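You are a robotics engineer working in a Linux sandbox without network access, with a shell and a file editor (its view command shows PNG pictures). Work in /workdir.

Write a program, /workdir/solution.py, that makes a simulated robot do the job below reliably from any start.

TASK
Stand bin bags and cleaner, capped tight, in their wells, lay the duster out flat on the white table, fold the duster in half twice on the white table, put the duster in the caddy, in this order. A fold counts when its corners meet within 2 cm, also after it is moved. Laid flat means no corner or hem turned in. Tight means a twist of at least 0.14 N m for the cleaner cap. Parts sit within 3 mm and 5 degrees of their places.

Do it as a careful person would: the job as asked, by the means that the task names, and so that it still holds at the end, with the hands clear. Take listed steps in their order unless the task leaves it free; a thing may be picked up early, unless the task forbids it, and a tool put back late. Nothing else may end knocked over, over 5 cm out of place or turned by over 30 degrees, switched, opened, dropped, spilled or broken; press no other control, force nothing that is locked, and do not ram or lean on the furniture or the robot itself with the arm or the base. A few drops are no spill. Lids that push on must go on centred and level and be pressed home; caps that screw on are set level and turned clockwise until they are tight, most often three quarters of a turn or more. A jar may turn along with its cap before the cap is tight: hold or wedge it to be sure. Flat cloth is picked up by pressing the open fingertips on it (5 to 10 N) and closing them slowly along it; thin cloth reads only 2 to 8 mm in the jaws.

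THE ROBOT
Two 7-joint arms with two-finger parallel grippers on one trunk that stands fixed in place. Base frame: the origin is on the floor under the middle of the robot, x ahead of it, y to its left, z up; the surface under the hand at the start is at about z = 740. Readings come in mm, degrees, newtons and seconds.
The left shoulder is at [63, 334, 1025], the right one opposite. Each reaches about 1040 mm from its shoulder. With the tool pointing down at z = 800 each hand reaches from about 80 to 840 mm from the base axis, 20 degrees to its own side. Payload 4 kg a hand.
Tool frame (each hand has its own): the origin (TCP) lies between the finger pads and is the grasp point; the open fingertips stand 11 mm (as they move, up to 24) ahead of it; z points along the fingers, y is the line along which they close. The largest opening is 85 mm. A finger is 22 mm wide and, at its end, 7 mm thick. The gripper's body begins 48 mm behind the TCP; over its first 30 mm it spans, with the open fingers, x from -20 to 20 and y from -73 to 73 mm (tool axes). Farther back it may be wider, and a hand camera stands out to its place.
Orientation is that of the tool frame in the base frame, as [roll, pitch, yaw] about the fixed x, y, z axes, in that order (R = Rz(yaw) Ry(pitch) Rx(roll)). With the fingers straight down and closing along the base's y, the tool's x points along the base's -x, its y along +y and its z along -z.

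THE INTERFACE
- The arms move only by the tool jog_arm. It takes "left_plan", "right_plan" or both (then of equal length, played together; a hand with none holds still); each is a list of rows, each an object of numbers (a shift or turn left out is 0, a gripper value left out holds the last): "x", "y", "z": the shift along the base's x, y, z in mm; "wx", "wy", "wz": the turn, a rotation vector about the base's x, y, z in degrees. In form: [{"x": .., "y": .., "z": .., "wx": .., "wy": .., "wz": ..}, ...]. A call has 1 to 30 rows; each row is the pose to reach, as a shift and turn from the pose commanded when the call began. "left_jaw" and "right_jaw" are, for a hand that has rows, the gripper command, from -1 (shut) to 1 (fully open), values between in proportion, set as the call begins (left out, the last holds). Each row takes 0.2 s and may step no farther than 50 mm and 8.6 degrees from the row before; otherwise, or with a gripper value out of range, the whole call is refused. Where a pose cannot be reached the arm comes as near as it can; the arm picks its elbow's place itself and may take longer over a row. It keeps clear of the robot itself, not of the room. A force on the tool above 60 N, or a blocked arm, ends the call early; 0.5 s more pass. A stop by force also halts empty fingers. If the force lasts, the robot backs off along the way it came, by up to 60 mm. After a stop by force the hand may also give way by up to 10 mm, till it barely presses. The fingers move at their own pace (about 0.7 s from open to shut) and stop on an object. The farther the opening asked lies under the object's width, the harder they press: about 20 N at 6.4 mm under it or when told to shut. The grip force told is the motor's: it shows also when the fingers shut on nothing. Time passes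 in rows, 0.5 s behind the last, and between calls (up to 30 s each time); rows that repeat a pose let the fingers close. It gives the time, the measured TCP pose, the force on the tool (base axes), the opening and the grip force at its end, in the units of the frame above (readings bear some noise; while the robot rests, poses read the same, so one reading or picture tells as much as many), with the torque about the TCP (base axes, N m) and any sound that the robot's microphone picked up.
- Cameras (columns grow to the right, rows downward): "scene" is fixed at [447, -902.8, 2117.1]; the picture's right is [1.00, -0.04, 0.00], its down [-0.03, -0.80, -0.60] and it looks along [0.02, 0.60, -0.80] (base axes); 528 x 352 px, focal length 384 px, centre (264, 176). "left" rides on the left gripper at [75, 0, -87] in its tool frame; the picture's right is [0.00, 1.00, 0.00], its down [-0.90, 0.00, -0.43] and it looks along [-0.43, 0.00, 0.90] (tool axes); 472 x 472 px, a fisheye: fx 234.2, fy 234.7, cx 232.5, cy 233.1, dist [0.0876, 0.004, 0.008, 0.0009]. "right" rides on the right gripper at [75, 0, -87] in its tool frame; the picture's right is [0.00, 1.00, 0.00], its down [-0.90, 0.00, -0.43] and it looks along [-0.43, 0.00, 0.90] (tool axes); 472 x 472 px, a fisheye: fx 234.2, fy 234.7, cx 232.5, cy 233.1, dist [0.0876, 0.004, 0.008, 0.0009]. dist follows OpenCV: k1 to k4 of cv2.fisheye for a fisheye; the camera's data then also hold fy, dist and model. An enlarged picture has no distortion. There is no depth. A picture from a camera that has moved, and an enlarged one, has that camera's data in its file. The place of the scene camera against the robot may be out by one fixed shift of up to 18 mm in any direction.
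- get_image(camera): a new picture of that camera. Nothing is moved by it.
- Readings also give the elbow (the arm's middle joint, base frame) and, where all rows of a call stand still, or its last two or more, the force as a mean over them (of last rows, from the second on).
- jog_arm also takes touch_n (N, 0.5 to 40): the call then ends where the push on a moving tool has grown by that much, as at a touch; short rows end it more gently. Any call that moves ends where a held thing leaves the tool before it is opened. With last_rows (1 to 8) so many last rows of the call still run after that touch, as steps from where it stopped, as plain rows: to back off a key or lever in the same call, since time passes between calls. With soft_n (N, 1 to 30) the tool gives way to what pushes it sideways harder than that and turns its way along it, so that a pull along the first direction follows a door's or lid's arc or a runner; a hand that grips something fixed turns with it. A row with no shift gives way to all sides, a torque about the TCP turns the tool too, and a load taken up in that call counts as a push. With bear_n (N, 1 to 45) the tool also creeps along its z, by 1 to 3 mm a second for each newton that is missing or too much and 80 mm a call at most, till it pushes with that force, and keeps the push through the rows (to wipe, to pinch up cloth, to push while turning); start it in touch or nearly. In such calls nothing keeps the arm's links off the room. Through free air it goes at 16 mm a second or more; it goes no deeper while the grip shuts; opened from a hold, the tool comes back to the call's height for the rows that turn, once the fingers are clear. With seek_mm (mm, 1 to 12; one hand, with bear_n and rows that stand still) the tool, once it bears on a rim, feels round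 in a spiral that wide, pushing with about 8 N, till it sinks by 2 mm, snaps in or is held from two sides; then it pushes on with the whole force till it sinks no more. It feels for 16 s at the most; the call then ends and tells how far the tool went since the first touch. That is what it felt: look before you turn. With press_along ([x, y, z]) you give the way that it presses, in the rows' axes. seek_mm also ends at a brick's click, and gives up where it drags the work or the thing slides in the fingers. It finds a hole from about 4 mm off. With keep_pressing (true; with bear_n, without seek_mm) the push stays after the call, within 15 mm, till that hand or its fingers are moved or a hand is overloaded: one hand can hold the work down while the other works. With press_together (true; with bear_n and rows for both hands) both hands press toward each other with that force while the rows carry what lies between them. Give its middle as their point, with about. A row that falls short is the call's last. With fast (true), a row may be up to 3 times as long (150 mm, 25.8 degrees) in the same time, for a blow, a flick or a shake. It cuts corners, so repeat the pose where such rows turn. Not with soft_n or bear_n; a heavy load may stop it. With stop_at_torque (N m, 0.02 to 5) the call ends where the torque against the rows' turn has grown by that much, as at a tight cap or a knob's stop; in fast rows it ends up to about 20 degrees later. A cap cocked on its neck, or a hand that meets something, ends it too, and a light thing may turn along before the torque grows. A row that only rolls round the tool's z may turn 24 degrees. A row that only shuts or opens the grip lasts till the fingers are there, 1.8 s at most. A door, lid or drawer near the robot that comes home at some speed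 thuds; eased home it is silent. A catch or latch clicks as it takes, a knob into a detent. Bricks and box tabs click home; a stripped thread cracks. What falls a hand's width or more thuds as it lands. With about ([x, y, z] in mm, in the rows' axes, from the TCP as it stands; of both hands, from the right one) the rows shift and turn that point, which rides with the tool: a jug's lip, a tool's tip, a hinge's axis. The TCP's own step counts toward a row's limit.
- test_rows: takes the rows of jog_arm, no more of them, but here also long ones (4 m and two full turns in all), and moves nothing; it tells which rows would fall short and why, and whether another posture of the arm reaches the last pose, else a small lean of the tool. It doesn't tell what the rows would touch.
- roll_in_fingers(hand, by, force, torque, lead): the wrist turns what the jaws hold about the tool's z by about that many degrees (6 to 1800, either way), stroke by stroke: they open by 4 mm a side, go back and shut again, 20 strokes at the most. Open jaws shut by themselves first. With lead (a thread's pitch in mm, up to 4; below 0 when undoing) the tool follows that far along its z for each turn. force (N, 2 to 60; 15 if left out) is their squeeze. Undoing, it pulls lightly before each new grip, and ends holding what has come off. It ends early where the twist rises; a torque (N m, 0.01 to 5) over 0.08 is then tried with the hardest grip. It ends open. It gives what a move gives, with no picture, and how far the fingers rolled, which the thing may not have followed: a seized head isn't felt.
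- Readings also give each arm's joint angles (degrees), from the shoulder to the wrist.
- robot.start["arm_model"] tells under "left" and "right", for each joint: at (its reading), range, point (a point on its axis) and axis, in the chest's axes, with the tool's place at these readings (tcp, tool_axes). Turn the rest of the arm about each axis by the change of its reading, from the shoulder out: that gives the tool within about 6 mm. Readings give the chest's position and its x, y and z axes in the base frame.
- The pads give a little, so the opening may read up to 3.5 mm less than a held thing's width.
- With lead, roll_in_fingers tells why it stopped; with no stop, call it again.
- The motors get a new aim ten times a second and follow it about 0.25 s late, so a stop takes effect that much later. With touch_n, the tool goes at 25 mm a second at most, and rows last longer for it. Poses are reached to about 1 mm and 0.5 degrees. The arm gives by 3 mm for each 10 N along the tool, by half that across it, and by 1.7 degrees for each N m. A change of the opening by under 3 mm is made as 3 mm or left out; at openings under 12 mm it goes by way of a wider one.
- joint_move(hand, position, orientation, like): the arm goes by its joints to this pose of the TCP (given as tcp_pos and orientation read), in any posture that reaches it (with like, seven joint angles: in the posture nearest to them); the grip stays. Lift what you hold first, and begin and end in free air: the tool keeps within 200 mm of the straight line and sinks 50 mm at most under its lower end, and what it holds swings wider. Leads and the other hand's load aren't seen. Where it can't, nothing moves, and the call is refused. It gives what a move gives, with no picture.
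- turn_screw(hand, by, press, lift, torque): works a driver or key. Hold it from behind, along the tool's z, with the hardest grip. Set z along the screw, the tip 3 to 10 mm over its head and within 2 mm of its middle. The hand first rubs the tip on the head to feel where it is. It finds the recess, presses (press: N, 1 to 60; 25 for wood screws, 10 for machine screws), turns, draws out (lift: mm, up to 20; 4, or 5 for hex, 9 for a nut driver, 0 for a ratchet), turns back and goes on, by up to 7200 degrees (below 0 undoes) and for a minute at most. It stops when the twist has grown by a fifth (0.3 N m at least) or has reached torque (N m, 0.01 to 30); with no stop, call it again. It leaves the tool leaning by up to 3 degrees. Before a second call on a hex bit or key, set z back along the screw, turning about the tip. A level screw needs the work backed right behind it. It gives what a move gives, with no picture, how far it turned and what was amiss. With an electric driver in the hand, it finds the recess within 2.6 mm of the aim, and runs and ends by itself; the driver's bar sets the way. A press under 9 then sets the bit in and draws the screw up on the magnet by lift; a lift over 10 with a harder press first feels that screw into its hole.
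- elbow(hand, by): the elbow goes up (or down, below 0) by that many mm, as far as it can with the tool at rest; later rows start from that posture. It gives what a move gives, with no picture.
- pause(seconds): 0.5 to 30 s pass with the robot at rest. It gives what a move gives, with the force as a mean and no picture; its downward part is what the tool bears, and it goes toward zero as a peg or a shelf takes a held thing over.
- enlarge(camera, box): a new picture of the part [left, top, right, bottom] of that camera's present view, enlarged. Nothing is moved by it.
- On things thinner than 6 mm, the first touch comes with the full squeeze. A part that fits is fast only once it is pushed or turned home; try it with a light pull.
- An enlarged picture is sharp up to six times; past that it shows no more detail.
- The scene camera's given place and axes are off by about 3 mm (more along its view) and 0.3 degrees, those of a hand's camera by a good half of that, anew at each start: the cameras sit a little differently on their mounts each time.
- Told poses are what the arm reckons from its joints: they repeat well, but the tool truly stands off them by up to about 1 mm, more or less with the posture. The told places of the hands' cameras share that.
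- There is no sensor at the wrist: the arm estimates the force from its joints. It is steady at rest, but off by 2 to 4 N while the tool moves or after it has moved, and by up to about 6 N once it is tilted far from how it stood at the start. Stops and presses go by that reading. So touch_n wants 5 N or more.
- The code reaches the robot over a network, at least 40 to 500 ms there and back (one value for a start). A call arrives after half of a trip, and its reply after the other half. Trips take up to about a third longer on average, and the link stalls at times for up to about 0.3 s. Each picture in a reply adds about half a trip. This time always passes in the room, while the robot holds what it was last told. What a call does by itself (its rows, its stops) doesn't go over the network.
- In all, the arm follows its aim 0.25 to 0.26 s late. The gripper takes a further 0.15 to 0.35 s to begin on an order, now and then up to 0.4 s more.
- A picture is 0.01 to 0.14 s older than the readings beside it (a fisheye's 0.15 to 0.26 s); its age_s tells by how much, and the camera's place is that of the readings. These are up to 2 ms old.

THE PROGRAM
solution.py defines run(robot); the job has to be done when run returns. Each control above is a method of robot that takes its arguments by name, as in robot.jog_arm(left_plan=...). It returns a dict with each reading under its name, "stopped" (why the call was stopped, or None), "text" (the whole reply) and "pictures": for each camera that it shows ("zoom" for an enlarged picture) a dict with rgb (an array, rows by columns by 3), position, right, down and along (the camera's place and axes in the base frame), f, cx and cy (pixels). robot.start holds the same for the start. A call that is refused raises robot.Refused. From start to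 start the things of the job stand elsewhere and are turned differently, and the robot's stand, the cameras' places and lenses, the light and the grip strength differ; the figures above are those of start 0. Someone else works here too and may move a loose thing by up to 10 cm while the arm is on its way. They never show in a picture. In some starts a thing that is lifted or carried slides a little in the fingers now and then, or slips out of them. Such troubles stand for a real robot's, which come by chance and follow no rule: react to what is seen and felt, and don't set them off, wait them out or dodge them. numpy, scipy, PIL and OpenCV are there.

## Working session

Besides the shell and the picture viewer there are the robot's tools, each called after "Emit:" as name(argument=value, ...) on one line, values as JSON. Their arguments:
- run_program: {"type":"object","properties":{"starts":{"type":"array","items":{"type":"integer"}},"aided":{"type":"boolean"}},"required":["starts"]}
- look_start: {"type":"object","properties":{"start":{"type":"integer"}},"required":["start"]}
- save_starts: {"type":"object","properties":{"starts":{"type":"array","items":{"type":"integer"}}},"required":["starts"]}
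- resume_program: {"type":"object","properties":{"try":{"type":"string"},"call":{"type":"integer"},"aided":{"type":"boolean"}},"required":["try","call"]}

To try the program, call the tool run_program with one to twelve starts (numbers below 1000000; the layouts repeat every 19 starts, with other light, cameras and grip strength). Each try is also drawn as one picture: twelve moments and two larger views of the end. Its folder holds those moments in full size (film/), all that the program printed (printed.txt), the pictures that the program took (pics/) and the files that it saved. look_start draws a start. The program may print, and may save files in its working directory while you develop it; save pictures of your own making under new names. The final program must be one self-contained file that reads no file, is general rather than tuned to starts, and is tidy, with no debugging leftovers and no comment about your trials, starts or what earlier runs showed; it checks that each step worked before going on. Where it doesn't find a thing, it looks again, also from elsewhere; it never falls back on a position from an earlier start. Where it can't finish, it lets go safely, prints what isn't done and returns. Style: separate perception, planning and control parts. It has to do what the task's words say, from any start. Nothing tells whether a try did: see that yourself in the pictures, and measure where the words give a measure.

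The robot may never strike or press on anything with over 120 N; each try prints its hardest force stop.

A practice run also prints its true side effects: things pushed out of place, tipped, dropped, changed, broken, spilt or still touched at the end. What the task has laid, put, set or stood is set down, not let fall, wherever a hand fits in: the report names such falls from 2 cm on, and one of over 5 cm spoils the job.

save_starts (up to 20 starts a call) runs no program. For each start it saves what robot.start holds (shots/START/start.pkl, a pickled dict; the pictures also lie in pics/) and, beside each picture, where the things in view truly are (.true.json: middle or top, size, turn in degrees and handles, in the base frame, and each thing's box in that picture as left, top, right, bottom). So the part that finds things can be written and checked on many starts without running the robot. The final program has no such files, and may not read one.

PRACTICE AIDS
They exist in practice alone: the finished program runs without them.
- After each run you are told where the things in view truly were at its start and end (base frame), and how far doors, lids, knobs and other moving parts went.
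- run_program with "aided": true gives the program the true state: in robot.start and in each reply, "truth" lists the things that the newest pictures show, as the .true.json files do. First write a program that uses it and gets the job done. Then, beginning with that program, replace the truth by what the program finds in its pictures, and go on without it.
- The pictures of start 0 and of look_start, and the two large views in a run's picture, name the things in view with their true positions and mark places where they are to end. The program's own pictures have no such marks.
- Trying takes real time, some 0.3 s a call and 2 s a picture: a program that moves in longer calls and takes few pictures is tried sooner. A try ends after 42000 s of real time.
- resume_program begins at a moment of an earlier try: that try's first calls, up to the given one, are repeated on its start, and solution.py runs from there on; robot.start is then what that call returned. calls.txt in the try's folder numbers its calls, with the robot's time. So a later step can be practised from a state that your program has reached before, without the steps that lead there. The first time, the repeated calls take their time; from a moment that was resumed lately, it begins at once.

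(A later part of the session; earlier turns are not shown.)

```bash
cd /workdir && cat src/g_control.py src/j_job.py dev/job.py; cat tmp/trials.py; cat dev/dropsum.sh
```

```text
# ======================================================================
# Control
# ======================================================================

FULLY_OPEN = 85.0
MOST_ROWS = 30


class Trouble(Exception):
    """A step did not work; the message says what was seen or felt."""


class Lost(Trouble):
    """A thing shows in none of the looks for it."""


class Rig:
    """The robot's two hands and their cameras, moved and aimed in the base frame."""

    def __init__(self, robot):
        self.robot = robot
        self.reading = dict(robot.start)
        self.lenses = {}
        self.gains = {}
        self.camera_error = {hand: np.zeros(3) for hand in HANDS}

    def call(self, name, **arguments):
        try:
            reply = getattr(self.robot, name)(**arguments)
        except self.robot.Refused as refusal:
            raise Trouble(f"the robot refused {name} ({refusal})") from refusal
        self.reading.update(reply)
        return reply

    # Readings

    def point(self, hand):
        return vec(*self.reading[hand + "_tcp_pos"])

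    def axes(self, hand):
        return Rotation.from_euler("xyz", self.reading[hand + "_orientation"], degrees=True).as_matrix()

    def pose(self, hand):
        last_joint = self.reading[hand + "_joint angles"][6] * (-1 if hand == "left" else 1)
        return Pose.from_axes(self.point(hand), self.axes(hand), easy_yaw(hand, self.point(hand)) + last_joint)

    def opening(self, hand):
        return self.reading[hand + "_opening"]

    def force(self, hand):
        return vec(*self.reading[hand + "_wrist_force"])

    def twist(self, hand):
        return self.reading[hand + "_ft_torque"][2]

    # Moves

    @staticmethod
    def _jaws(hands, opening):
        if opening is None:
            return {}
        return {hand + "_jaw": float(np.clip(2 * opening / FULLY_OPEN - 1, -1, 1)) for hand in hands}

    @staticmethod
    def _row(base, pose):
        values = (*(pose.point - base.point), *turn_between(base.axes, pose.axes))
        return {key: round(float(value), 3) for key, value in zip(("x", "y", "z", "wx", "wy", "wz"), values)}

    def move(self, goals, step=45.0, opening=None, hold=0, **options):
        """Take each hand through its goals, `step` mm a row; tell whether nothing cut the move short."""
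        goals = {hand: way if isinstance(way, list) else [way] for hand, way in goals.items()}
        legs = max(len(way) for way in goals.values())
        rows = plan_rows({hand: self.pose(hand) for hand in goals}, goals, np.broadcast_to(step, legs))
        rows = {hand: poses + poses[-1:] * hold for hand, poses in rows.items()}
        for first in range(0, max(map(len, rows.values())) - 1, MOST_ROWS):
            plans = {hand + "_plan": [self._row(poses[first], pose)
                                      for pose in poses[first + 1:first + 1 + MOST_ROWS]]
                     for hand, poses in rows.items()}
            reply = self.call("jog_arm", **plans, **self._jaws(goals, opening), **options)
            if reply["stopped"] or "out of reach" in reply["text"]:
                return False
        return True

    def insist(self, goals, **options):
        """Move, and go on if cloth that slides off the fingers has ended the call."""
        return self.move(goals, **options) or self.move(goals, **options)

    def aim(self, hand, pose):
        """Go to the pose, and correct what is left of the arm's error."""
        pose = within_reach(hand, pose)
        for _ in range(3):
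            self.move({hand: pose})
            if norm(self.point(hand) - pose.point) < 0.4 and norm(turn_between(self.axes(hand), pose.axes)) < 0.25:
                return

    def travel(self, hand, pose, height, **options):
        """Go to the pose by way of at least that height."""
        now = self.pose(hand)
        return self.move({hand: [now.at(max(now.point[2], height)), pose.at(max(pose.point[2], height)), pose]},
                         **options)

    def stay(self, hands, rows, opening=None, **options):
        plans = {hand + "_plan": [{"z": 0.0}] * rows for hand in hands}
        return self.call("jog_arm", **plans, **self._jaws(hands, opening), **options)

    def bear(self, hands, force):
        """Creep down till each hand presses with about that force and sinks no more."""
        for _ in range(6):
            heights = {hand: self.point(hand)[2] for hand in hands}
            self.stay(hands, 4, bear_n=force, press_along=[0, 0, -1])
            if all(self.force(hand)[2] > force - 3 and self.point(hand)[2] > z - 1.5 for hand, z in heights.items()):
                return

    def roll(self, hand, angle, **options):
        """Turn the hand about the upright, anticlockwise seen from above."""
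        steps = math.ceil(abs(angle) / (10 if options else 20))
        rows = [{"wz": angle * (step + 1) / steps} for step in range(steps)]
        return self.call("jog_arm", **{hand + "_plan": rows + rows[-1:]}, **options)

    def unwind(self, hand, pose):
        """Go to the pose: by the joints, with the elbow up and the wrist untwisted, or else straight."""
        side = -1 if hand == "left" else 1
        like = [side * heading(outward(hand, pose.point)), 20, 0, 85, 0, 75,
                side * (pose.yaw - easy_yaw(hand, pose.point))]
        orientation = Rotation.from_matrix(pose.axes).as_euler("xyz", degrees=True)
        try:
            self.call("joint_move", hand=hand, position=pose.point.tolist(), orientation=orientation.tolist(),
                      like=[float(angle) for angle in like])
        except Trouble:
            self.move({hand: pose})

    # Pictures

    def picture(self, hand):
        data = self.call("get_image", camera=hand)["pictures"][hand]
        to_tool = self.axes(hand).T
        self.lenses[hand] = (data, to_tool @ (data["position"] - self.point(hand)),
                             {key: to_tool @ data[key] for key in ("right", "down", "along")})
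        if hand not in self.gains:
            self.gains[hand] = colour_gains(data["rgb"])
        return self._camera(hand, data)

    def _camera(self, hand, data):
        return Camera({**data, "rgb": data["rgb"] * self.gains[hand],
                       "position": data["position"] - self.axes(hand) @ self.camera_error[hand]})

    def correct_camera(self, hand, distance, scale, shift=(0, 0)):
        """Allow for the camera's showing things shifted and `scale` times their size from that far above."""
        self.camera_error[hand] += self.axes(hand).T @ vec(*shift, distance * (1 - 1 / scale))

    def close_up(self, hand, centre, half):
        """An enlarged picture of the level square round `centre`, as far as it is in view."""
        if hand not in self.lenses:
            self.picture(hand)
        data, mount, axes = self.lenses[hand]
        tool = self.axes(hand)
        lens = Camera({**data, "position": self.point(hand) + tool @ mount,
                       **{key: tool @ axis for key, axis in axes.items()}})
        square = vec((1, 1, 0), (1, -1, 0), (-1, 1, 0), (-1, -1, 0), (1, 0, 0), (-1, 0, 0), (0, 1, 0), (0, -1, 0))
        pixels = lens.project(centre + square * np.append(np.broadcast_to(half, 2), 0))
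        size = vec(*lens.rgb.shape[1::-1])
        low = np.clip(pixels.min(0), 20, size - 36)
        high = np.clip(pixels.max(0), low + 16, size - 20)
        return self.enlarged(hand, [int(low[0]), int(low[1]), math.ceil(high[0]), math.ceil(high[1])])

    def enlarged(self, hand, box):
        if hand not in self.lenses:
            self.picture(hand)
        return self._camera(hand, self.call("enlarge", camera=hand, box=box)["pictures"]["zoom"])


# ======================================================================
# The job
# ======================================================================

def look_round(rig, scene):
    for hand in HANDS:
        rig.unwind(hand, REST[hand])
    scene.locate_table()
    scene.locate_caddy()
    scene.calibrate_camera()
    scene.survey([ROLL, BOTTLE, CAP])


def look_back(stowing):
    stowing.check_well(ROLL, SMALL_WELL)
    stowing.check_well(CAPPED, LARGE_WELL)


def run(robot):
    rig = Rig(robot)
    scene = Scene(rig)
    stowing, folding = Stowing(rig, scene), Folding(rig, scene)
    steps = {
        "find the things": lambda: look_round(rig, scene),
        "stand the bin bags in their well": lambda: stowing.persist(stowing.stand_in_well, ROLL, SMALL_WELL),
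        "cap the cleaner tight": lambda: stowing.persist(stowing.cap_cleaner),
        "stand the cleaner in its well": lambda: stowing.persist(stowing.stand_in_well, CAPPED, LARGE_WELL),
        "lay the duster out, fold it twice and put it in the caddy": folding.fold_and_stow,
        "see that bin bags and cleaner still stand in their wells": lambda: look_back(stowing),
    }
    for done, (name, step) in enumerate(steps.items()):
        try:
            step()
        except Exception as trouble:
            print(f"Stopped, since {trouble}. Not done: {'; '.join(list(steps)[done:])}.")
            break
        print(f"Done: {name}.")
    try:
        folding.hands.let_go()
    except Trouble as trouble:
        print(f"The hands are not clear, since {trouble}.")
rig=Rig(spy)
ids=[0,1,2,3]
def set_ids():
    global ids
    o=order(truth()); ids=[o[1],o[2],o[3],o[0]]
def layers():
    C=truth()[ids]; return ' '.join(f'({c[0]-C[0,0]:.0f},{c[1]-C[0,1]:.0f},z{c[2]-740:.0f})' for c in C)+f' spread {spread(C)} top {spy.thing("duster")["top_z"]-740:.0f} c1 {C[0,:2].round()}'
def pairs():
    C=truth()[ids]; f=lambda a,b:f'({a[0]-b[0]:.0f},{a[1]-b[1]:.0f},z{a[2]-740:.0f})'
    return 'left '+f(C[2],C[3])+' right '+f(C[1],C[0])+f' c4 {C[3,:2].round()} c1 {C[0,:2].round()}'
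def looked(a,v):
    save('look',v); return f'area {v.area/DUSTER_SIDE**2:.2f} runs {[round(run_length(r)) for r in v.hem_runs()]} corners {len(v.corners)}'
trace(ClothHands,'look',looked)
trace(ClothHands,'pinch',lambda a,r:{h:(p.pin.round().tolist(),round(heading(p.inward)),round(p.yaw),p.stack.layers,rig.opening(h)) for h,p in a[0].items()})
trace(ClothHands,'carry'); trace(ClothHands,'release')
trace(Folding,'_spread',lambda a,r:f'span {a[0].span:.0f} side {a[0].side} turn {a[0].turn:.0f}'); trace(Folding,'_trail')
trace(ClothHands,'clamp',lambda a,r:(rig.opening('left') if r else 0,pairs() if a[1]<74 else layers()))
trace(Folding,'inspect',lambda a,r:fmt(r)+' || '+(pairs() if a[0]==2 else layers()))
trace(Folding,'smooth',lambda a,r:shear())
def snap(name,cam='scene',box=None):
    p=spy.enlarge(camera=cam,box=box)['pictures']['zoom'] if box else spy.get_image(camera=cam)['pictures'][cam]
    spy.show(name,np.ascontiguousarray(p['rgb'][...,::-1]))
def scene_zoom(name,point,half=45):
    c=Camera(spy.get_image(camera='scene')['pictures']['scene']); u,v=c.project(point)
    snap(name,'scene',[int(u-half),int(v-half),int(u+half),int(v+half)])
def variant(options):
    import fcntl
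    with open('/workdir/tmp/counter','r+') as f:
        fcntl.flock(f,fcntl.LOCK_EX); n=int(f.read() or 0); f.seek(0); f.write(str(n+1)); f.truncate()
    o=options[n%len(options)]; spy.say('VARIANT',o); return o
def rigid():
    for h in HANDS: rig.unwind(h,REST[h])
    sc.locate_table(); sc.locate_caddy(); sc.calibrate_camera(); sc.survey([ROLL,BOTTLE,CAP])
    st=Stowing(rig,sc); st.persist(st.stand_in_well,ROLL,SMALL_WELL); st.persist(st.cap_cleaner); st.persist(st.stand_in_well,CAPPED,LARGE_WELL)
    spy.say('RIGID',sc.table,sc.caddy,rig.camera_error)
def fmt(f): return f'FL {f.corner(1,1).round()} FR {f.corner(1,-1).round()} skew {f.skew:.1f} size {f.size.round()} area {f.view.area/DUSTER_SIDE**2:.3f}'
sc=Scene(rig)
def start1(centre):
    global fo,hands,ids
    sc.table=Table(vec(250,-662),vec(830,538)); sc.caddy=Caddy(vec(521,-371),vec(0,1),1.)
    fo=Folding(rig,sc); hands=fo.hands; hands.centre=vec(*centre); rig.stay(['left'],1); ids=[1,2,3,0]
def true_flat():
    C=truth()[:,:2]; m=C.mean(0); return np.array([min(C,key=lambda c:abs(wrap(heading(c-m)-a))) for a in (-135,-45,45,135)])
def profile(name,target,half=95):
    hands.rest('left'); t=at_height(target,TABLE_Z+18)
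    eye=t+vec(-150,0,105); pose=Pose(eye,90,vec(0,25)); pose=replace(pose,point=eye-pose.axes@CAMERA_ON_TOOL)
    pose=Pose(eye,180,vec(-5,20)); pose=replace(pose,point=eye-pose.axes@CAMERA_ON_TOOL)
    pose=Pose(eye+vec(0,0,25),360,vec(0,10)); pose=replace(pose,point=pose.point-pose.axes@CAMERA_ON_TOOL)
    rig.travel('right',pose,900,opening=85,hold=2); c=rig.close_up('right',t,(60,half))
    v,u=np.mgrid[-55:30:0.25,-half:half:0.25]; P=t+u[...,None]*vec(0,-1,0)+v[...,None]*vec(0,0,-1); px=c.project(P).astype(np.float32)
    im=cv2.remap(np.clip(c.rgb*1.8,0,255).astype(np.uint8)[...,::-1],px[...,0],px[...,1],cv2.INTER_CUBIC); spy.show(name,im); hands.rest('right')
def shear():
    c=true_flat(); d=unit(c[2]+c[3]-c[0]-c[1]); return f'pred a {(c[3]-c[2])@d:.0f} b {(c[0]-c[1])@d:.0f} diag {norm(c[2]-c[0]):.0f} {norm(c[3]-c[1]):.0f} sides {[round(norm(c[i]-c[i-1])) for i in range(4)]} top {spy.thing("duster")["top_z"]-740:.0f}'
def flat_done(a,r):
    set_ids(); return 'FLAT '+shear()
trace(Folding,'lay_flat',flat_done)
def full(tries=1):
    global fo,hands
    rigid(); fo=Folding(rig,sc); hands=fo.hands; fo.fold_and_stow(tries); spy.say('END',layers())
def resume(run,centre):
    """take table, caddy and corner ids from an earlier log"""
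    global fo,hands,ids
    log=open(f'/workdir/runs/{run}/log.txt').read()
    n=[float(a) for a in re.findall(r'-?\d+\.\d*(?:e-?\d+)?',re.search(r'RIGID(.*)',log).group(1))]
    sc.table=Table(vec(*n[:2]),vec(*n[2:4])); sc.caddy=Caddy(vec(*n[4:6]),vec(*n[6:8]),1.); rig.camera_error['right']=vec(*n[-3:])
    sc.standing={ROLL:at_height(sc.caddy.place(*WELL_PLACES[SMALL_WELL]),864),CAPPED:at_height(sc.caddy.place(*WELL_PLACES[LARGE_WELL]),891)}
    if 'FLAT' in log:
        o=order(np.array(json.loads(re.findall(r'# (\[\[.*?\]\])',log[:log.rindex('FLAT')])[-1]),float)); ids=[o[1],o[2],o[3],o[0]]
    fo=Folding(rig,sc); hands=fo.hands; hands.centre=vec(*centre) if centre is not None else sc.caddy.tray; rig.stay(['left'],1)
def can(hand,pose):
    r=spy._r.test_rows(**{hand+'_plan':[rig._row(rig.pose(hand),pose)]}); return r['text'].replace('\n',' ')[:150]
trace(Folding,'_fetch')
def whole(n=None):
    lay=Folding.lay_flat; count=[0]
    def limited(self):
        count[0]+=1
        if n and count[0]>n: raise Lost('enough')
        return lay(self)
    Folding.lay_flat=limited
    S.Rig=lambda r:rig; S.Scene=lambda r:sc; f=Folding.fold_and_stow
    def g(self): spy.say('RIGID',sc.table,sc.caddy,rig.camera_error); f(self)
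    Folding.fold_and_stow=g
    S.run(spy); spy.say('END',layers())
trace(Folding,'match_cameras',lambda a,r:rig.camera_error)
def rigid_only():
    rims=S.find_rims; low=[]
    def spied(c,thing,near,reach):
        r=rims(c,thing,near,reach)
        if r[1]<0.85: spy.say('RIMS',thing.name,near.round(),(r[0]-near).round(1),round(r[1],2))
        return r
    S.find_rims=spied
    def only(self):
        spy.say('RIGID',sc.table,sc.caddy,rig.camera_error); self.hands.centre=flat_middle(sc.table,sc.caddy)+vec(60,280); self.hands.look()
    Folding.fold_and_stow=only; S.Rig=lambda r:rig; S.Scene=lambda r:sc; S.run(spy)
trace(Scene,'measure_left_edge',lambda a,r:sc.table)
def cycles(n):
    """n times all the way into the tray, whatever the gaps"""
    def check(gap,limit,when):
        if when=='in the caddy': raise Trouble(f"the duster's corners lie about {gap:.0f} mm apart {when}")
        spy.say(f"The duster's corners meet within about {gap:.0f} mm {when}.")
    Folding.check_gap=staticmethod(check); whole(n)
def drops(which,lo=0.1,hi=1.0,tilt=(0,16),seed=0,skip=0):
    """rigid part with one thing let fall somewhere on its first carry"""
    rng=np.random.default_rng(spy.no+seed); target=which[spy.no%len(which)]; left=[1+skip]
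    go=Scene.go
    def t(self,pose,opening=None):
        if left[0]>1 and sc.load and sc.load.thing is target: left[0]-=1
        elif left[0] and sc.load and sc.load.thing is target:
            left[0]-=1; now=rig.pose('right'); way=carrying_way(now,pose,sc.load,sc.obstacles(),sc.table,sc.caddy); s=rng.uniform(lo,hi); way=way[:max(1,round(s*len(way)))]; mid=way[-1]
            d=direction(heading(pose.point-now.point)+rng.uniform(-70,70)); a=rng.uniform(*tilt)
            rig.move({'right':way+[replace(mid,lean=mid.lean-d*a)]},step=30)
            rig.stay(['right'],2,opening=85); rig.move({'right':rig.pose('right').shifted(z=30)}); rig.stay(['right'],3,opening=0)
            spy.say('DROP',target.name,round(s,2),'tilt',round(a),'at',mid.point.round(),'gap',sc.caddy.gap(mid.point).round())
            scene_zoom('drop',at_height(mid.point,760),40)
            return self.check_load()
        return go(self,pose,opening)
    Scene.go=t
    rims=S.find_rims
    def spied(c,thing,near,reach):
        r=rims(c,thing,near,reach)
        if r[1]<0.8: spy.say('RIMS',thing.name,near.round(),(r[0]-near).round(1),round(r[1],2))
        return r
    S.find_rims=spied
    trace(Scene,'sees_lying',lambda a,r:(a[0].name,a[1].round(),r,sc.lying.get(a[0])))
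    def only(self): spy.say('RIGID',sc.table,sc.caddy,rig.camera_error)
    Folding.fold_and_stow=only; S.Rig=lambda r:rig; S.Scene=lambda r:sc; S.run(spy)
def d3():
    C=truth()[ids]; return f' 3D {max(norm(a-b) for a in C for b in C):.0f} dz {np.ptp(C[:,2]):.0f}'
def pat(hands,place,floor,force,opening,yaw,name):
    over=lambda z:tips_pose('right',at_height(place,z),yaw,opening=opening)
    hands.rest('left')
    rig.insist({'right':[rig.pose('right').at(max(rig.point('right')[2],880)),over(860),over(floor+55)]},opening=opening)
    rig.move({'right':over(floor+19)},step=8); rig.bear(['right'],force)
    rig.insist({'right':[rig.pose('right').shifted(z=r) for r in (25,120)]},step=[8,40],hold=2)
    spy.get_image(camera='right'); spy.say('PAT',name,layers()+d3())
def pats(n):
    insp=Folding.inspect
    def g(self,layers_,floor_z=TABLE_Z,corner=(0,0)):
        f=insp(self,layers_,floor_z,corner)
        if corner==(0,0): return f
        spy.say('PAT','--before tray' if floor_z>TABLE_Z else '--before table',layers()+d3())
        far,left=corner; c=f.corner(far,left); a=-f.ahead*far; b=-f.left*left
        P={'corner8':(c+20*a+22*b,8,0,270),'corner25':(c+20*a+22*b,25,0,270),'inner':(c+45*a+45*b,10,0,270),'middle':(c+75*a+75*b,15,70,270),
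           'hemA':(c+80*a+22*b,10,0,270),'hemB':(c+20*a+80*b,10,0,270),'thick':(c+115*a+115*b,15,0,270),'foldA':(c+130*a+25*b,15,0,270),'foldB':(c+22*a+120*b,15,0,270)}
        seq=[['corner8','corner25','middle'],['inner','hemA','hemB','corner8'],['middle','thick','corner8'],['foldA','foldB','corner8']][spy.no%4]
        for k in seq: pat(self.hands,P[k][0],floor_z,*P[k][1:],k)
        return insp(self,layers_,floor_z,corner)
    Folding.inspect=g; cycles(n)
def stereo(n):
    insp=Folding.inspect
    def g(self,layers_,floor_z=TABLE_Z,corner=(0,0)):
        f=insp(self,layers_,floor_z,corner)
        if corner!=(0,0):
            calls=[spy.n]
            for aside in (vec(-55,-72),vec(-65,140),vec(125,-60)):
                self.hands.look(floor_z+16,PACK_VIEW,corner*aside); calls.append(spy.n)
            spy.say('STEREO',json.dumps(dict(calls=calls,corner=corner,ids=[int(i) for i in ids],floor=floor_z)))
        return f
    Folding.inspect=g; cycles(n)
def render(c,target,half=(95,50),step=0.3,gain=None):
    d=unit(target-c.position); r=unit(np.cross(d,[0,0,1])); dn=np.cross(d,r)
    v,u=np.mgrid[-half[1]:half[1]:step,-half[0]:half[0]:step]; px=c.project(target+u[...,None]*r+v[...,None]*dn).astype(np.float32)
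    im=cv2.remap(c.rgb.astype(np.float32)[...,::-1],px[...,0],px[...,1],cv2.INTER_CUBIC)
    return np.clip(255*(np.maximum(im,0)/np.percentile(im,98))**0.75,0,255).astype(np.uint8).copy()
def zoom(cam,target,half=(95,50),step=0.3):
    c=Camera(spy.get_image(camera=cam)['pictures'][cam]); d=unit(target-c.position); r=unit(np.cross(d,[0,0,1])); dn=np.cross(d,r)
    px=c.project(np.array([target+r*a*half[0]+dn*b*half[1] for a in (-1,1) for b in (-1,1)])); size=vec(*c.rgb.shape[1::-1])
    lo=np.clip(px.min(0),20,size-36); hi=np.clip(px.max(0),lo+16,size-20)
    c=Camera(spy.enlarge(camera=cam,box=[int(lo[0]),int(lo[1]),math.ceil(hi[0]),math.ceil(hi[1])])['pictures']['zoom'])
    return render(c,target,half,step)
def peek(name,hand,target,way,dist=190,z=790,lean=55,half=(95,40)):
    """look along the heading `way` from low down"""
    pose=Pose(at_height(target[:2]-direction(way)*dist,z),easy_yaw(hand,target)+wrap(way+180-easy_yaw(hand,target)),direction(way)*lean)
    rig.move({hand:[pose.at(max(rig.point(hand)[2],z)),pose]},opening=85,hold=2)
    im=zoom(hand,target,half); cv2.putText(im,f'{spy.no} c{spy.n} {name}',(4,14),0,0.5,(0,0,255),1); spy.show(name,im); return im
DOWNS={'A':((198,0,225,48,55),(198,0,170,48,55),(168,0,130,50,50),(118,0,100,52,41),(60,0,85,53,30),(14,0,52,55,11),(0,0,38,55,0)),
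       'B':((228,0,225,48,55),(228,0,168,48,55),(180,0,120,50,50),(112,0,94,52,38),(58,0,74,53,25),(14,0,50,55,10),(0,0,38,55,0)),
       'C':((208,-30,225,48,55),(208,-30,170,48,55),(172,-27,128,50,50),(118,-21,100,52,41),(60,-13,82,53,29),(14,-4,52,55,11),(0,0,38,55,0))}
def slant(hand,target,way,lean=45,dist=280):
    yaw=easy_yaw(hand,target); pose=Pose(target,yaw+wrap(way-yaw),direction(way)*lean)
    return replace(pose,point=target-pose.axes@(CAMERA_ON_TOOL+vec(0,0,dist)))
def combs(n,names='ABC'):
    count=[spy.no]; old=S.tray_way
    def way(clamped,caddy):
        count[0]+=1; k=names[count[0]%len(names)]; spy.say('VARIANT',k); count.append(k)
        turn=heading(caddy.to_tray)-100; ahead,left=direction(turn),direction(turn+90); end=caddy.tray-ahead*68+left*14
        return old(clamped,caddy)[:4]+[clamp_pose(at_height(end+ahead*x+left*y,TABLE_Z+h),l,turn,r) for x,y,h,l,r in DOWNS[k]]
    S.tray_way=way
    insp=Folding.inspect
    def g(self,layers_,floor_z=TABLE_Z,corner=(0,0)):
        f=insp(self,layers_,floor_z,corner)
        if floor_z>TABLE_Z:
            calls=[spy.n]; ims=[]
            t=at_height(f.corner(-1,1)-f.left*50,floor_z+12)
            pose=Pose(t,25.); pose=replace(pose,point=t+vec(-150,-50,225)-pose.axes@CAMERA_ON_TOOL)
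            rig.unwind('right',within_reach('right',pose)); rig.stay(['right'],1); c=rig.close_up('right',t,(45,95)); spy.keep('near',camd(c)); calls.append(spy.n); ims.append(render(c,t,(95,40)))
            self.hands.rest('right')
            t=at_height((f.corner(1,1)+f.corner(-1,1))/2,floor_z+12); pose=slant('left',t,-90)
            rig.move({'left':[pose.at(CLEAR_Z),pose]},hold=2); c=rig.close_up('left',t,(100,45)); spy.keep('side',camd(c)); calls.append(spy.n); ims.append(render(c,t,(95,40)))
            top=draw(f.view,(),truth(),gain=1.2); ims.append(cv2.resize(top,(267,267)))
            im=np.hstack(ims); cv2.putText(im,f'{spy.no} c{spy.n} {count[-1]} {layers()}',(4,14),0,0.5,(0,0,255),1); spy.show('tray',im)
            spy.say('VIEWS',json.dumps(dict(calls=calls,ids=[int(i) for i in ids],variant=count[-1],middle=spy.thing('duster').get('middle'),tray=sc.caddy.tray.tolist())))
        return f
    Folding.inspect=g; cycles(n)
def aslant_trace(a,c):
    spy.keep('side',camd(c)); f=a[0]; t=at_height((f.corner(1,1)+f.corner(-1,1))/2,756)
    im=np.hstack([render(c,t,(95,40)),cv2.resize(draw(f.view,(),truth(),gain=1.2),(267,267))]); cv2.putText(im,f'{spy.no} c{spy.n} cr {f.gap_of_creases(c):.0f} {layers()}',(4,14),0,0.5,(0,0,255),1); spy.show('tray',im)
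    return f'creases {f.gap_of_creases(c):.1f}'
trace(ClothHands,'look_aslant',aslant_trace)
def turning(k,n):
    old=S.wants_quarter_turn; left=[k]; S.MOST_TURNS=k+4; S.ROUNDS=40
    def w(c):
        r=old(c); spy.say('WANTS',r,round(norm(c[3]-c[1])-norm(c[2]-c[0]),1),'par',order(truth())[0]%2)
        left[0]-=1; return r or left[0]>=0
    S.wants_quarter_turn=w
    def check(gap,limit,when):
        spy.say(f"The duster's corners meet within about {gap:.0f} mm {when}.")
        if 'creased' in when: raise Trouble('again')
    Folding.check_gap=staticmethod(check); whole(n)
def beside(cases):
    """rigid part with one thing let fall next to a standing one"""
    rng=np.random.default_rng(spy.no); case=cases[spy.no%len(cases)]; left=[1]; go=Scene.go
    target={'cap':CAP,'capup':CAP,'captray':CAP,'roll':ROLL,'lane':BOTTLE,'tray':CAPPED}[case]
    def t(self,pose,opening=None):
        if left[0] and sc.load and sc.load.thing is target:
            left[0]-=1; now=rig.pose('right'); hang=sc.load.hang; lift=22; a=22
            if case in('cap','capup'):
                w=direction(rng.uniform(-150,-30)); xy=sc.standing[BOTTLE][:2]+w*rng.uniform(75,100); d=left_of(w); a=60 if case=='cap' else 0; lift=150 if case=='cap' else 60
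                d=vec(1,0); now=replace(now,yaw=180+wrap(heading(w)+180-180) if case=='capup' else 180.)
            if case=='captray': xy=sc.caddy.place(rng.uniform(-60,-30),-35); d=vec(1,0); a=0; lift=70; now=replace(now,yaw=270.)
            if case=='roll':
                b=sc.standing[BOTTLE]; s=1 if b[1]<sc.table.low[1]+200 else -1; xy=vec(sc.table.low[0]+30,b[1]+s*70); d=vec(1,0); lift=50; now=replace(now,yaw=180.)
            if case=='lane': xy=sc.caddy.place(-141,-195); d=vec(0,1); lift=30
            if case=='tray': xy=sc.caddy.place(55,-36); d=vec(-1,0); lift=40
            mid=Pose(at_height(xy,TABLE_Z+hang+lift),now.yaw); go(self,mid)
            leaning=Pose(at_height(xy,TABLE_Z+lift),now.yaw,-d*a*(1 if target is not CAP else -1)).backed(hang)
            rig.move({'right':leaning},step=20)
            rig.stay(['right'],2,opening=sc.load.width+22); rig.move({'right':rig.pose('right').shifted(z=40)}); rig.stay(['right'],3,opening=0)
            spy.say('DROP',case,'at',mid.point.round()); scene_zoom('drop',at_height(mid.point,760),40)
            return self.check_load()
        return go(self,pose,opening)
    Scene.go=t
    trace(Scene,'sees_lying',lambda a,r:(a[0].name,a[1].round(),r,sc.lying.get(a[0])))
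    trace(Stowing,'place_bottle',lambda a,r:sc.standing[BOTTLE].round())
    rigid_only()
exec(open('/workdir/dev/job.py').read())
if spy.no<1000: rigid_only()
else: beside(['cap','capup','roll','lane','tray','captray'])
cd /workdir; for d in runs/$1_start*; do echo "== $d"; sed 's/ # .*//' $d/log.txt | grep "^\[\|seek_mm\|held thing\|Error\|File" | grep -v "Done: [fcl]\|RIGID\|Done: st" | sed 's/array//g; s/np.float64//g; s/Round(name=\([^,]*\),[^:]*:/\1:/g; s/ f=.*!!/ !!/' | cut -c1-170; done
python3 mont.py tmp/m.png 4 380 $(ls runs/$1_start*/v*_drop.png)
```

```bash
cd /workdir && grep -h RIGID runs/112_start*/log.txt | sed 's/ # .*//; s/.*Caddy/Caddy/' | cut -c1-250; echo; grep -h RIGID runs/109_start*/printed.txt | head -2; sed 's/ # .*//' runs/112_start1800/log.txt | head -48 | cut -c1-220
```

```text
Caddy(middle=array([ 621.70605469, -318.52752686]), to_tray=array([-0.00680256,  0.99997686]), scale=1.003057861328125) {'left': array([0., 0., 0.]), 'right': array([-1.8365618 , -0.43405355,  2.66245957])}
Caddy(middle=array([ 670.74993896, -272.00003052]), to_tray=array([6.123234e-17, 1.000000e+00]), scale=0.9999998239370492) {'left': array([0., 0., 0.]), 'right': array([-0.75532541,  1.78319503, -6.55795427])}
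Caddy(middle=array([ 569.5       , -271.25003052]), to_tray=array([6.123234e-17, 1.000000e+00]), scale=0.9999998239370492) {'left': array([0., 0., 0.]), 'right': array([-1.47837544, -1.25922946,  2.66244335])}
Caddy(middle=array([ 520.5, -373. ]), to_tray=array([6.123234e-17, 1.000000e+00]), scale=1.0086538461538461) {'left': array([0., 0., 0.]), 'right': array([0.49029641, 3.02908069, 0.        ])}
Caddy(middle=array([ 620. , -370.5]), to_tray=array([6.123234e-17, 1.000000e+00]), scale=1.0028846153846154) {'left': array([0., 0., 0.]), 'right': array([ 0.48347875, -0.40854453, -0.87727174])}
Caddy(middle=array([ 620.5, -370. ]), to_tray=array([6.123234e-17, 1.000000e+00]), scale=1.0028846153846154) {'left': array([0., 0., 0.]), 'right': array([-1.27312669, -0.28291634,  1.76982053])}
Caddy(middle=array([ 670.  , -271.25]), to_tray=array([6.123234e-17, 1.000000e+00]), scale=1.0057692307692307) {'left': array([0., 0., 0.]), 'right': array([-0.85634898,  1.48910285,  1.76981244])}

    c1 t=7.6 joint_move hand=left |l n=0 p=[400.0,539.8,1050.4] f=[0.8,-0.7,0.6] tz=0.04 o=85.2 g=0.1 j=[-36,13,-5,91,1,76,11]
    c2 t=15.1 joint_move hand=right |r n=0 p=[430.2,-400.1,1049.7] f=[-1.4,1.0,-0.1] tz=-0.13 o=85.2 g=0.1 j=[-18,10,-8,95,1,75,9]
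    c3 t=17.2 jog_arm  |l n=7 p=[429.5,299.6,1049.6] f=[-0.1,2.4,-0.1] tz=0.07 o=85.2 g=0.0 j=[-11,10,-19,95,3,75,-9]
    c5 t=19.2 jog_arm  |l n=4 p=[369.9,420.8,1050.5] f=[-0.5,0.5,-0.5] tz=-0.05 o=85.2 g=0.0 j=[-26,3,-10,103,0,74,16]
    c7 t=20.9 jog_arm  |l n=3 p=[400.9,540.8,1049.7] f=[-1.0,0.9,-0.9] tz=0.0 o=85.2 g=0.0 j=[-36,13,-5,91,1,76,11]
    c8 t=23.0 jog_arm right_jaw=1.0 |r n=7 p=[567.2,-310.3,988.0] f=[-0.7,0.8,1.9] tz=-0.06 o=85.2 g=0.0 j=[-4,30,-10,78,5,73,-6]
    c11 t=27.5 jog_arm right_jaw=1.0 |r n=15 p=[563.3,-356.9,915.0] f=[-1.1,0.1,0.5] tz=0.07 o=85.2 g=0.2 j=[4,33,12,86,-8,61,-80]
    c13 t=33.6 jog_arm right_jaw=1.0 |r n=25 p=[553.4,-503.5,914.9] f=[-1.9,0.6,1.9] tz=0.01 o=85.2 g=0.1 j=[-35,38,-26,81,18,65,86]
    c15 t=37.6 jog_arm right_jaw=1.0 |r n=14 p=[447.1,-530.3,973.4] f=[1.5,-0.1,1.5] tz=-0.09 o=85.2 g=0.1 j=[-34,22,-8,94,3,65,24]
    c18 t=40.3 jog_arm right_jaw=1.0 |r n=7 p=[446.6,-359.8,972.9] f=[-0.6,-1.0,0.0] tz=0.03 o=85.2 g=0.1 j=[-15,16,-13,103,4,62,0]
    c21 t=43.1 jog_arm right_jaw=1.0 |r n=7 p=[447.2,-189.6,973.1] f=[-0.9,0.5,1.0] tz=0.15 o=85.2 g=0.1 j=[5,20,-20,98,7,64,-27]
    c24 t=45.9 jog_arm right_jaw=1.0 |r n=7 p=[446.3,-20.4,972.7] f=[-0.3,-0.3,1.0] tz=-0.04 o=85.2 g=0.0 j=[26,30,-20,82,11,70,-47]
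    c27 t=49.9 jog_arm right_jaw=1.0 |r n=8 p=[349.3,-174.9,948.1] f=[-0.9,-0.4,3.1] tz=0.05 o=85.2 g=0.1 j=[11,11,-20,115,4,55,-33]
    c29 t=53.1 jog_arm right_jaw=1.0 |r n=8 p=[319.3,-382.8,968.4] f=[0.1,1.6,-0.6] tz=0.02 o=85.2 g=0.3 j=[-14,0,-2,122,0,58,12]
    c31 t=56.1 jog_arm right_jaw=1.0 |r n=6 p=[351.6,-501.6,914.7] f=[0.1,-1.9,0.4] tz=0.08 o=85.2 g=0.0 j=[-25,14,7,118,-2,49,32]
[32 t=56 r=51] Done: find the things.
    c33 t=59.6 jog_arm right_jaw=1.0 |r n=12 p=[350.3,-172.9,947.7] f=[-0.7,0.5,2.3] tz=0.15 o=85.2 g=0.1 j=[15,11,-16,115,4,54,-32]
    c35 t=62.1 jog_arm right_jaw=0.46 |r n=7 p=[423.9,-173.7,915.2] f=[0.7,0.4,2.0] tz=0.1 o=62.4 g=0.1 j=[7,22,-21,107,10,53,-3]
    c36 t=63.9 jog_arm touch_n=12 |r n=2 p=[424.9,-173.4,894.9] f=[-0.4,-0.9,3.4] tz=0.19 o=62.4 g=0.1 j=[8,24,-20,108,11,49,-4]
    c37 t=64.8 jog_arm  |r n=1 p=[424.2,-174.2,894.9] f=[0.3,0.2,1.1] tz=0.02 o=62.4 g=0.0 j=[8,24,-20,109,11,49,-5]
    c38 t=65.7 jog_arm  |r n=1 p=[424.1,-172.7,895.2] f=[-0.2,-0.5,1.0] tz=0.04 o=62.4 g=0.1 j=[8,24,-20,109,11,49,-5]
    c39 t=66.6 jog_arm  |r n=1 p=[424.9,-173.5,895.3] f=[0.5,0.2,0.1] tz=-0.08 o=62.4 g=0.2 j=[8,24,-21,108,11,49,-3]
    c40 t=69.6 jog_arm touch_n=10 |r n=2 p=[424.0,-173.9,837.6] f=[0.5,1.1,2.0] tz=0.19 o=62.4 g=0.0 j=[10,30,-18,112,14,39,-7]
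    c41 t=71.5 jog_arm right_jaw=-1.0 |r n=3 p=[423.9,-173.8,837.6] f=[0.3,1.0,2.3] tz=0.19 o=36.0 g=39.5 j=[10,30,-18,112,14,39,-7]
    c42 t=76.3 jog_arm  |r n=20 p=[563.4,-356.5,903.5] f=[-0.5,2.1,-0.8] tz=0.07 o=36.0 g=39.9 j=[6,34,15,87,-9,60,-79]
    c44 t=78.7 jog_arm  |r n=6 p=[566.1,-432.5,896.8] f=[1.3,0.1,0.5] tz=0.09 o=36.0 g=40.0 j=[-4,36,13,85,-8,60,-71]
    c45 t=79.6 jog_arm  |r n=1 p=[565.2,-431.6,896.5] f=[0.9,-1.4,0.6] tz=0.08 o=36.0 g=39.6 j=[-4,36,13,85,-9,60,-71]
    c46 t=80.5 jog_arm  |r n=1 p=[565.2,-432.4,897.9] f=[-0.7,0.0,0.5] tz=-0.05 o=36.0 g=40.1 j=[-4,35,13,86,-9,59,-71]
    c47 t=81.4 jog_arm  |r n=1 p=[565.3,-432.6,896.0] f=[-0.9,0.6,1.6] tz=0.11 o=36.0 g=40.2 j=[-4,36,13,85,-9,60,-71]
    c48 t=85.7 jog_arm touch_n=7 |r n=18 p=[565.7,-432.6,843.4] f=[-0.1,-1.1,3.6] tz=0.24 o=36.0 g=39.7 j=[-4,40,12,89,-10,52,-70]
    c49 t=87.0 jog_arm bear_n=6 |r n=3 p=[565.7,-432.9,842.0] f=[-0.2,-0.6,3.7] tz=0.14 o=36.0 g=39.3 j=[-4,40,12,89,-10,52,-70]
    c50 t=88.7 jog_arm right_jaw=0.36 |r n=2 p=[566.0,-432.0,842.2] f=[-0.1,-0.6,4.0] tz=0.18 o=58.8 g=0.1 j=[-4,40,12,89,-10,52,-70]
    c51 t=90.2 jog_arm  |r n=4 p=[565.6,-432.4,960.2] f=[-1.3,0.3,-0.6] tz=0.11 o=58.8 g=0.1 j=[-3,32,14,79,-8,70,-72]
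    c52 t=94.6 jog_arm right_jaw=1.0 |r n=15 p=[490.8,-432.7,951.8] f=[1.0,-0.5,1.6] tz=0.18 o=85.2 g=0.0 j=[-18,24,-6,95,3,62,10]
    c54 t=96.8 jog_arm right_jaw=1.0 |r n=6 p=[544.8,-319.3,987.9] f=[0.2,-1.6,-0.2] tz=-0.04 o=85.2 g=0.1 j=[-4,27,-8,83,4,71,-4]
[56 t=97 r=89] Done: stand the bin bags in their well.
    c57 t=100.1 jog_arm right_jaw=1.0 |r n=9 p=[317.5,-381.2,967.9] f=[1.1,-0.2,1.1] tz=-0.05 o=85.2 g=0.1 j=[-16,0,-4,123,0,58,12]
    c59 t=102.6 jog_arm right_jaw=0.79 |r n=5 p=[393.5,-382.0,915.3] f=[0.1,-0.1,1.3] tz=0.05 o=76.4 g=0.1 j=[-12,14,-4,117,2,48,-7]
    c60 t=103.5 jog_arm  |r n=1 p=[393.4,-381.9,915.4] f=[0.2,0.5,1.4] tz=0.01 o=76.4 g=0.0 j=[-12,14,-4,117,2,48,-8]
    c61 t=104.4 jog_arm  |r n=1 p=[392.4,-380.8,914.3] f=[0.2,-0.2,2.2] tz=-0.01 o=76.4 g=0.0 j=[-12,14,-4,118,2,48,-8]
    c62 t=105.4 jog_arm  |r n=1 p=[392.3,-382.1,914.5] f=[0.3,-0.8,2.1] tz=0.02 o=76.4 g=0.1 j=[-13,14,-4,117,1,49,-7]
    c63 t=109.0 jog_arm touch_n=10 |r n=2 p=[392.8,-381.0,842.6] f=[-0.5,-0.2,1.6] tz=0.26 o=76.4 g=0.0 j=[-13,23,-6,123,4,34,-10]
    c64 t=110.9 jog_arm right_jaw=-1.0 |r n=3 p=[393.1,-381.3,843.4] f=[-1.7,-0.6,0.0] tz=-0.01 o=47.2 g=38.8 j=[-13,23,-6,123,4,34,-10]
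    c65 t=114.4 jog_arm  |r n=14 p=[477.6,-79.7,855.0] f=[-1.0,0.3,-2.1] tz=0.06 o=47.2 g=38.7 j=[27,36,-6,94,4,50,-49]
    c66 t=115.3 jog_arm  |r n=1 p=[476.3,-80.0,856.6] f=[0.1,0.0,-1.8] tz=0.08 o=47.2 g=39.1 j=[27,36,-6,94,4,50,-50]
    c67 t=116.3 jog_arm  |r n=1 p=[477.7,-80.1,855.7] f=[-0.2,-0.1,-1.7] tz=0.12 o=47.2 g=38.9 j=[27,36,-6,94,4,50,-50]
    c68 t=117.2 jog_arm  |r n=1 p=[476.3,-78.9,855.8] f=[0.9,-1.1,-1.8] tz=-0.01 o=47.2 g=38.8 j=[27,36,-6,94,4,50,-50]
    c69 t=118.9 jog_arm touch_n=7 |r n=5 p=[476.3,-79.2,843.3] f=[-1.2,0.6,0.3] tz=0.26 o=47.2 g=39.2 j=[27,37,-6,95,4,48,-50]
```

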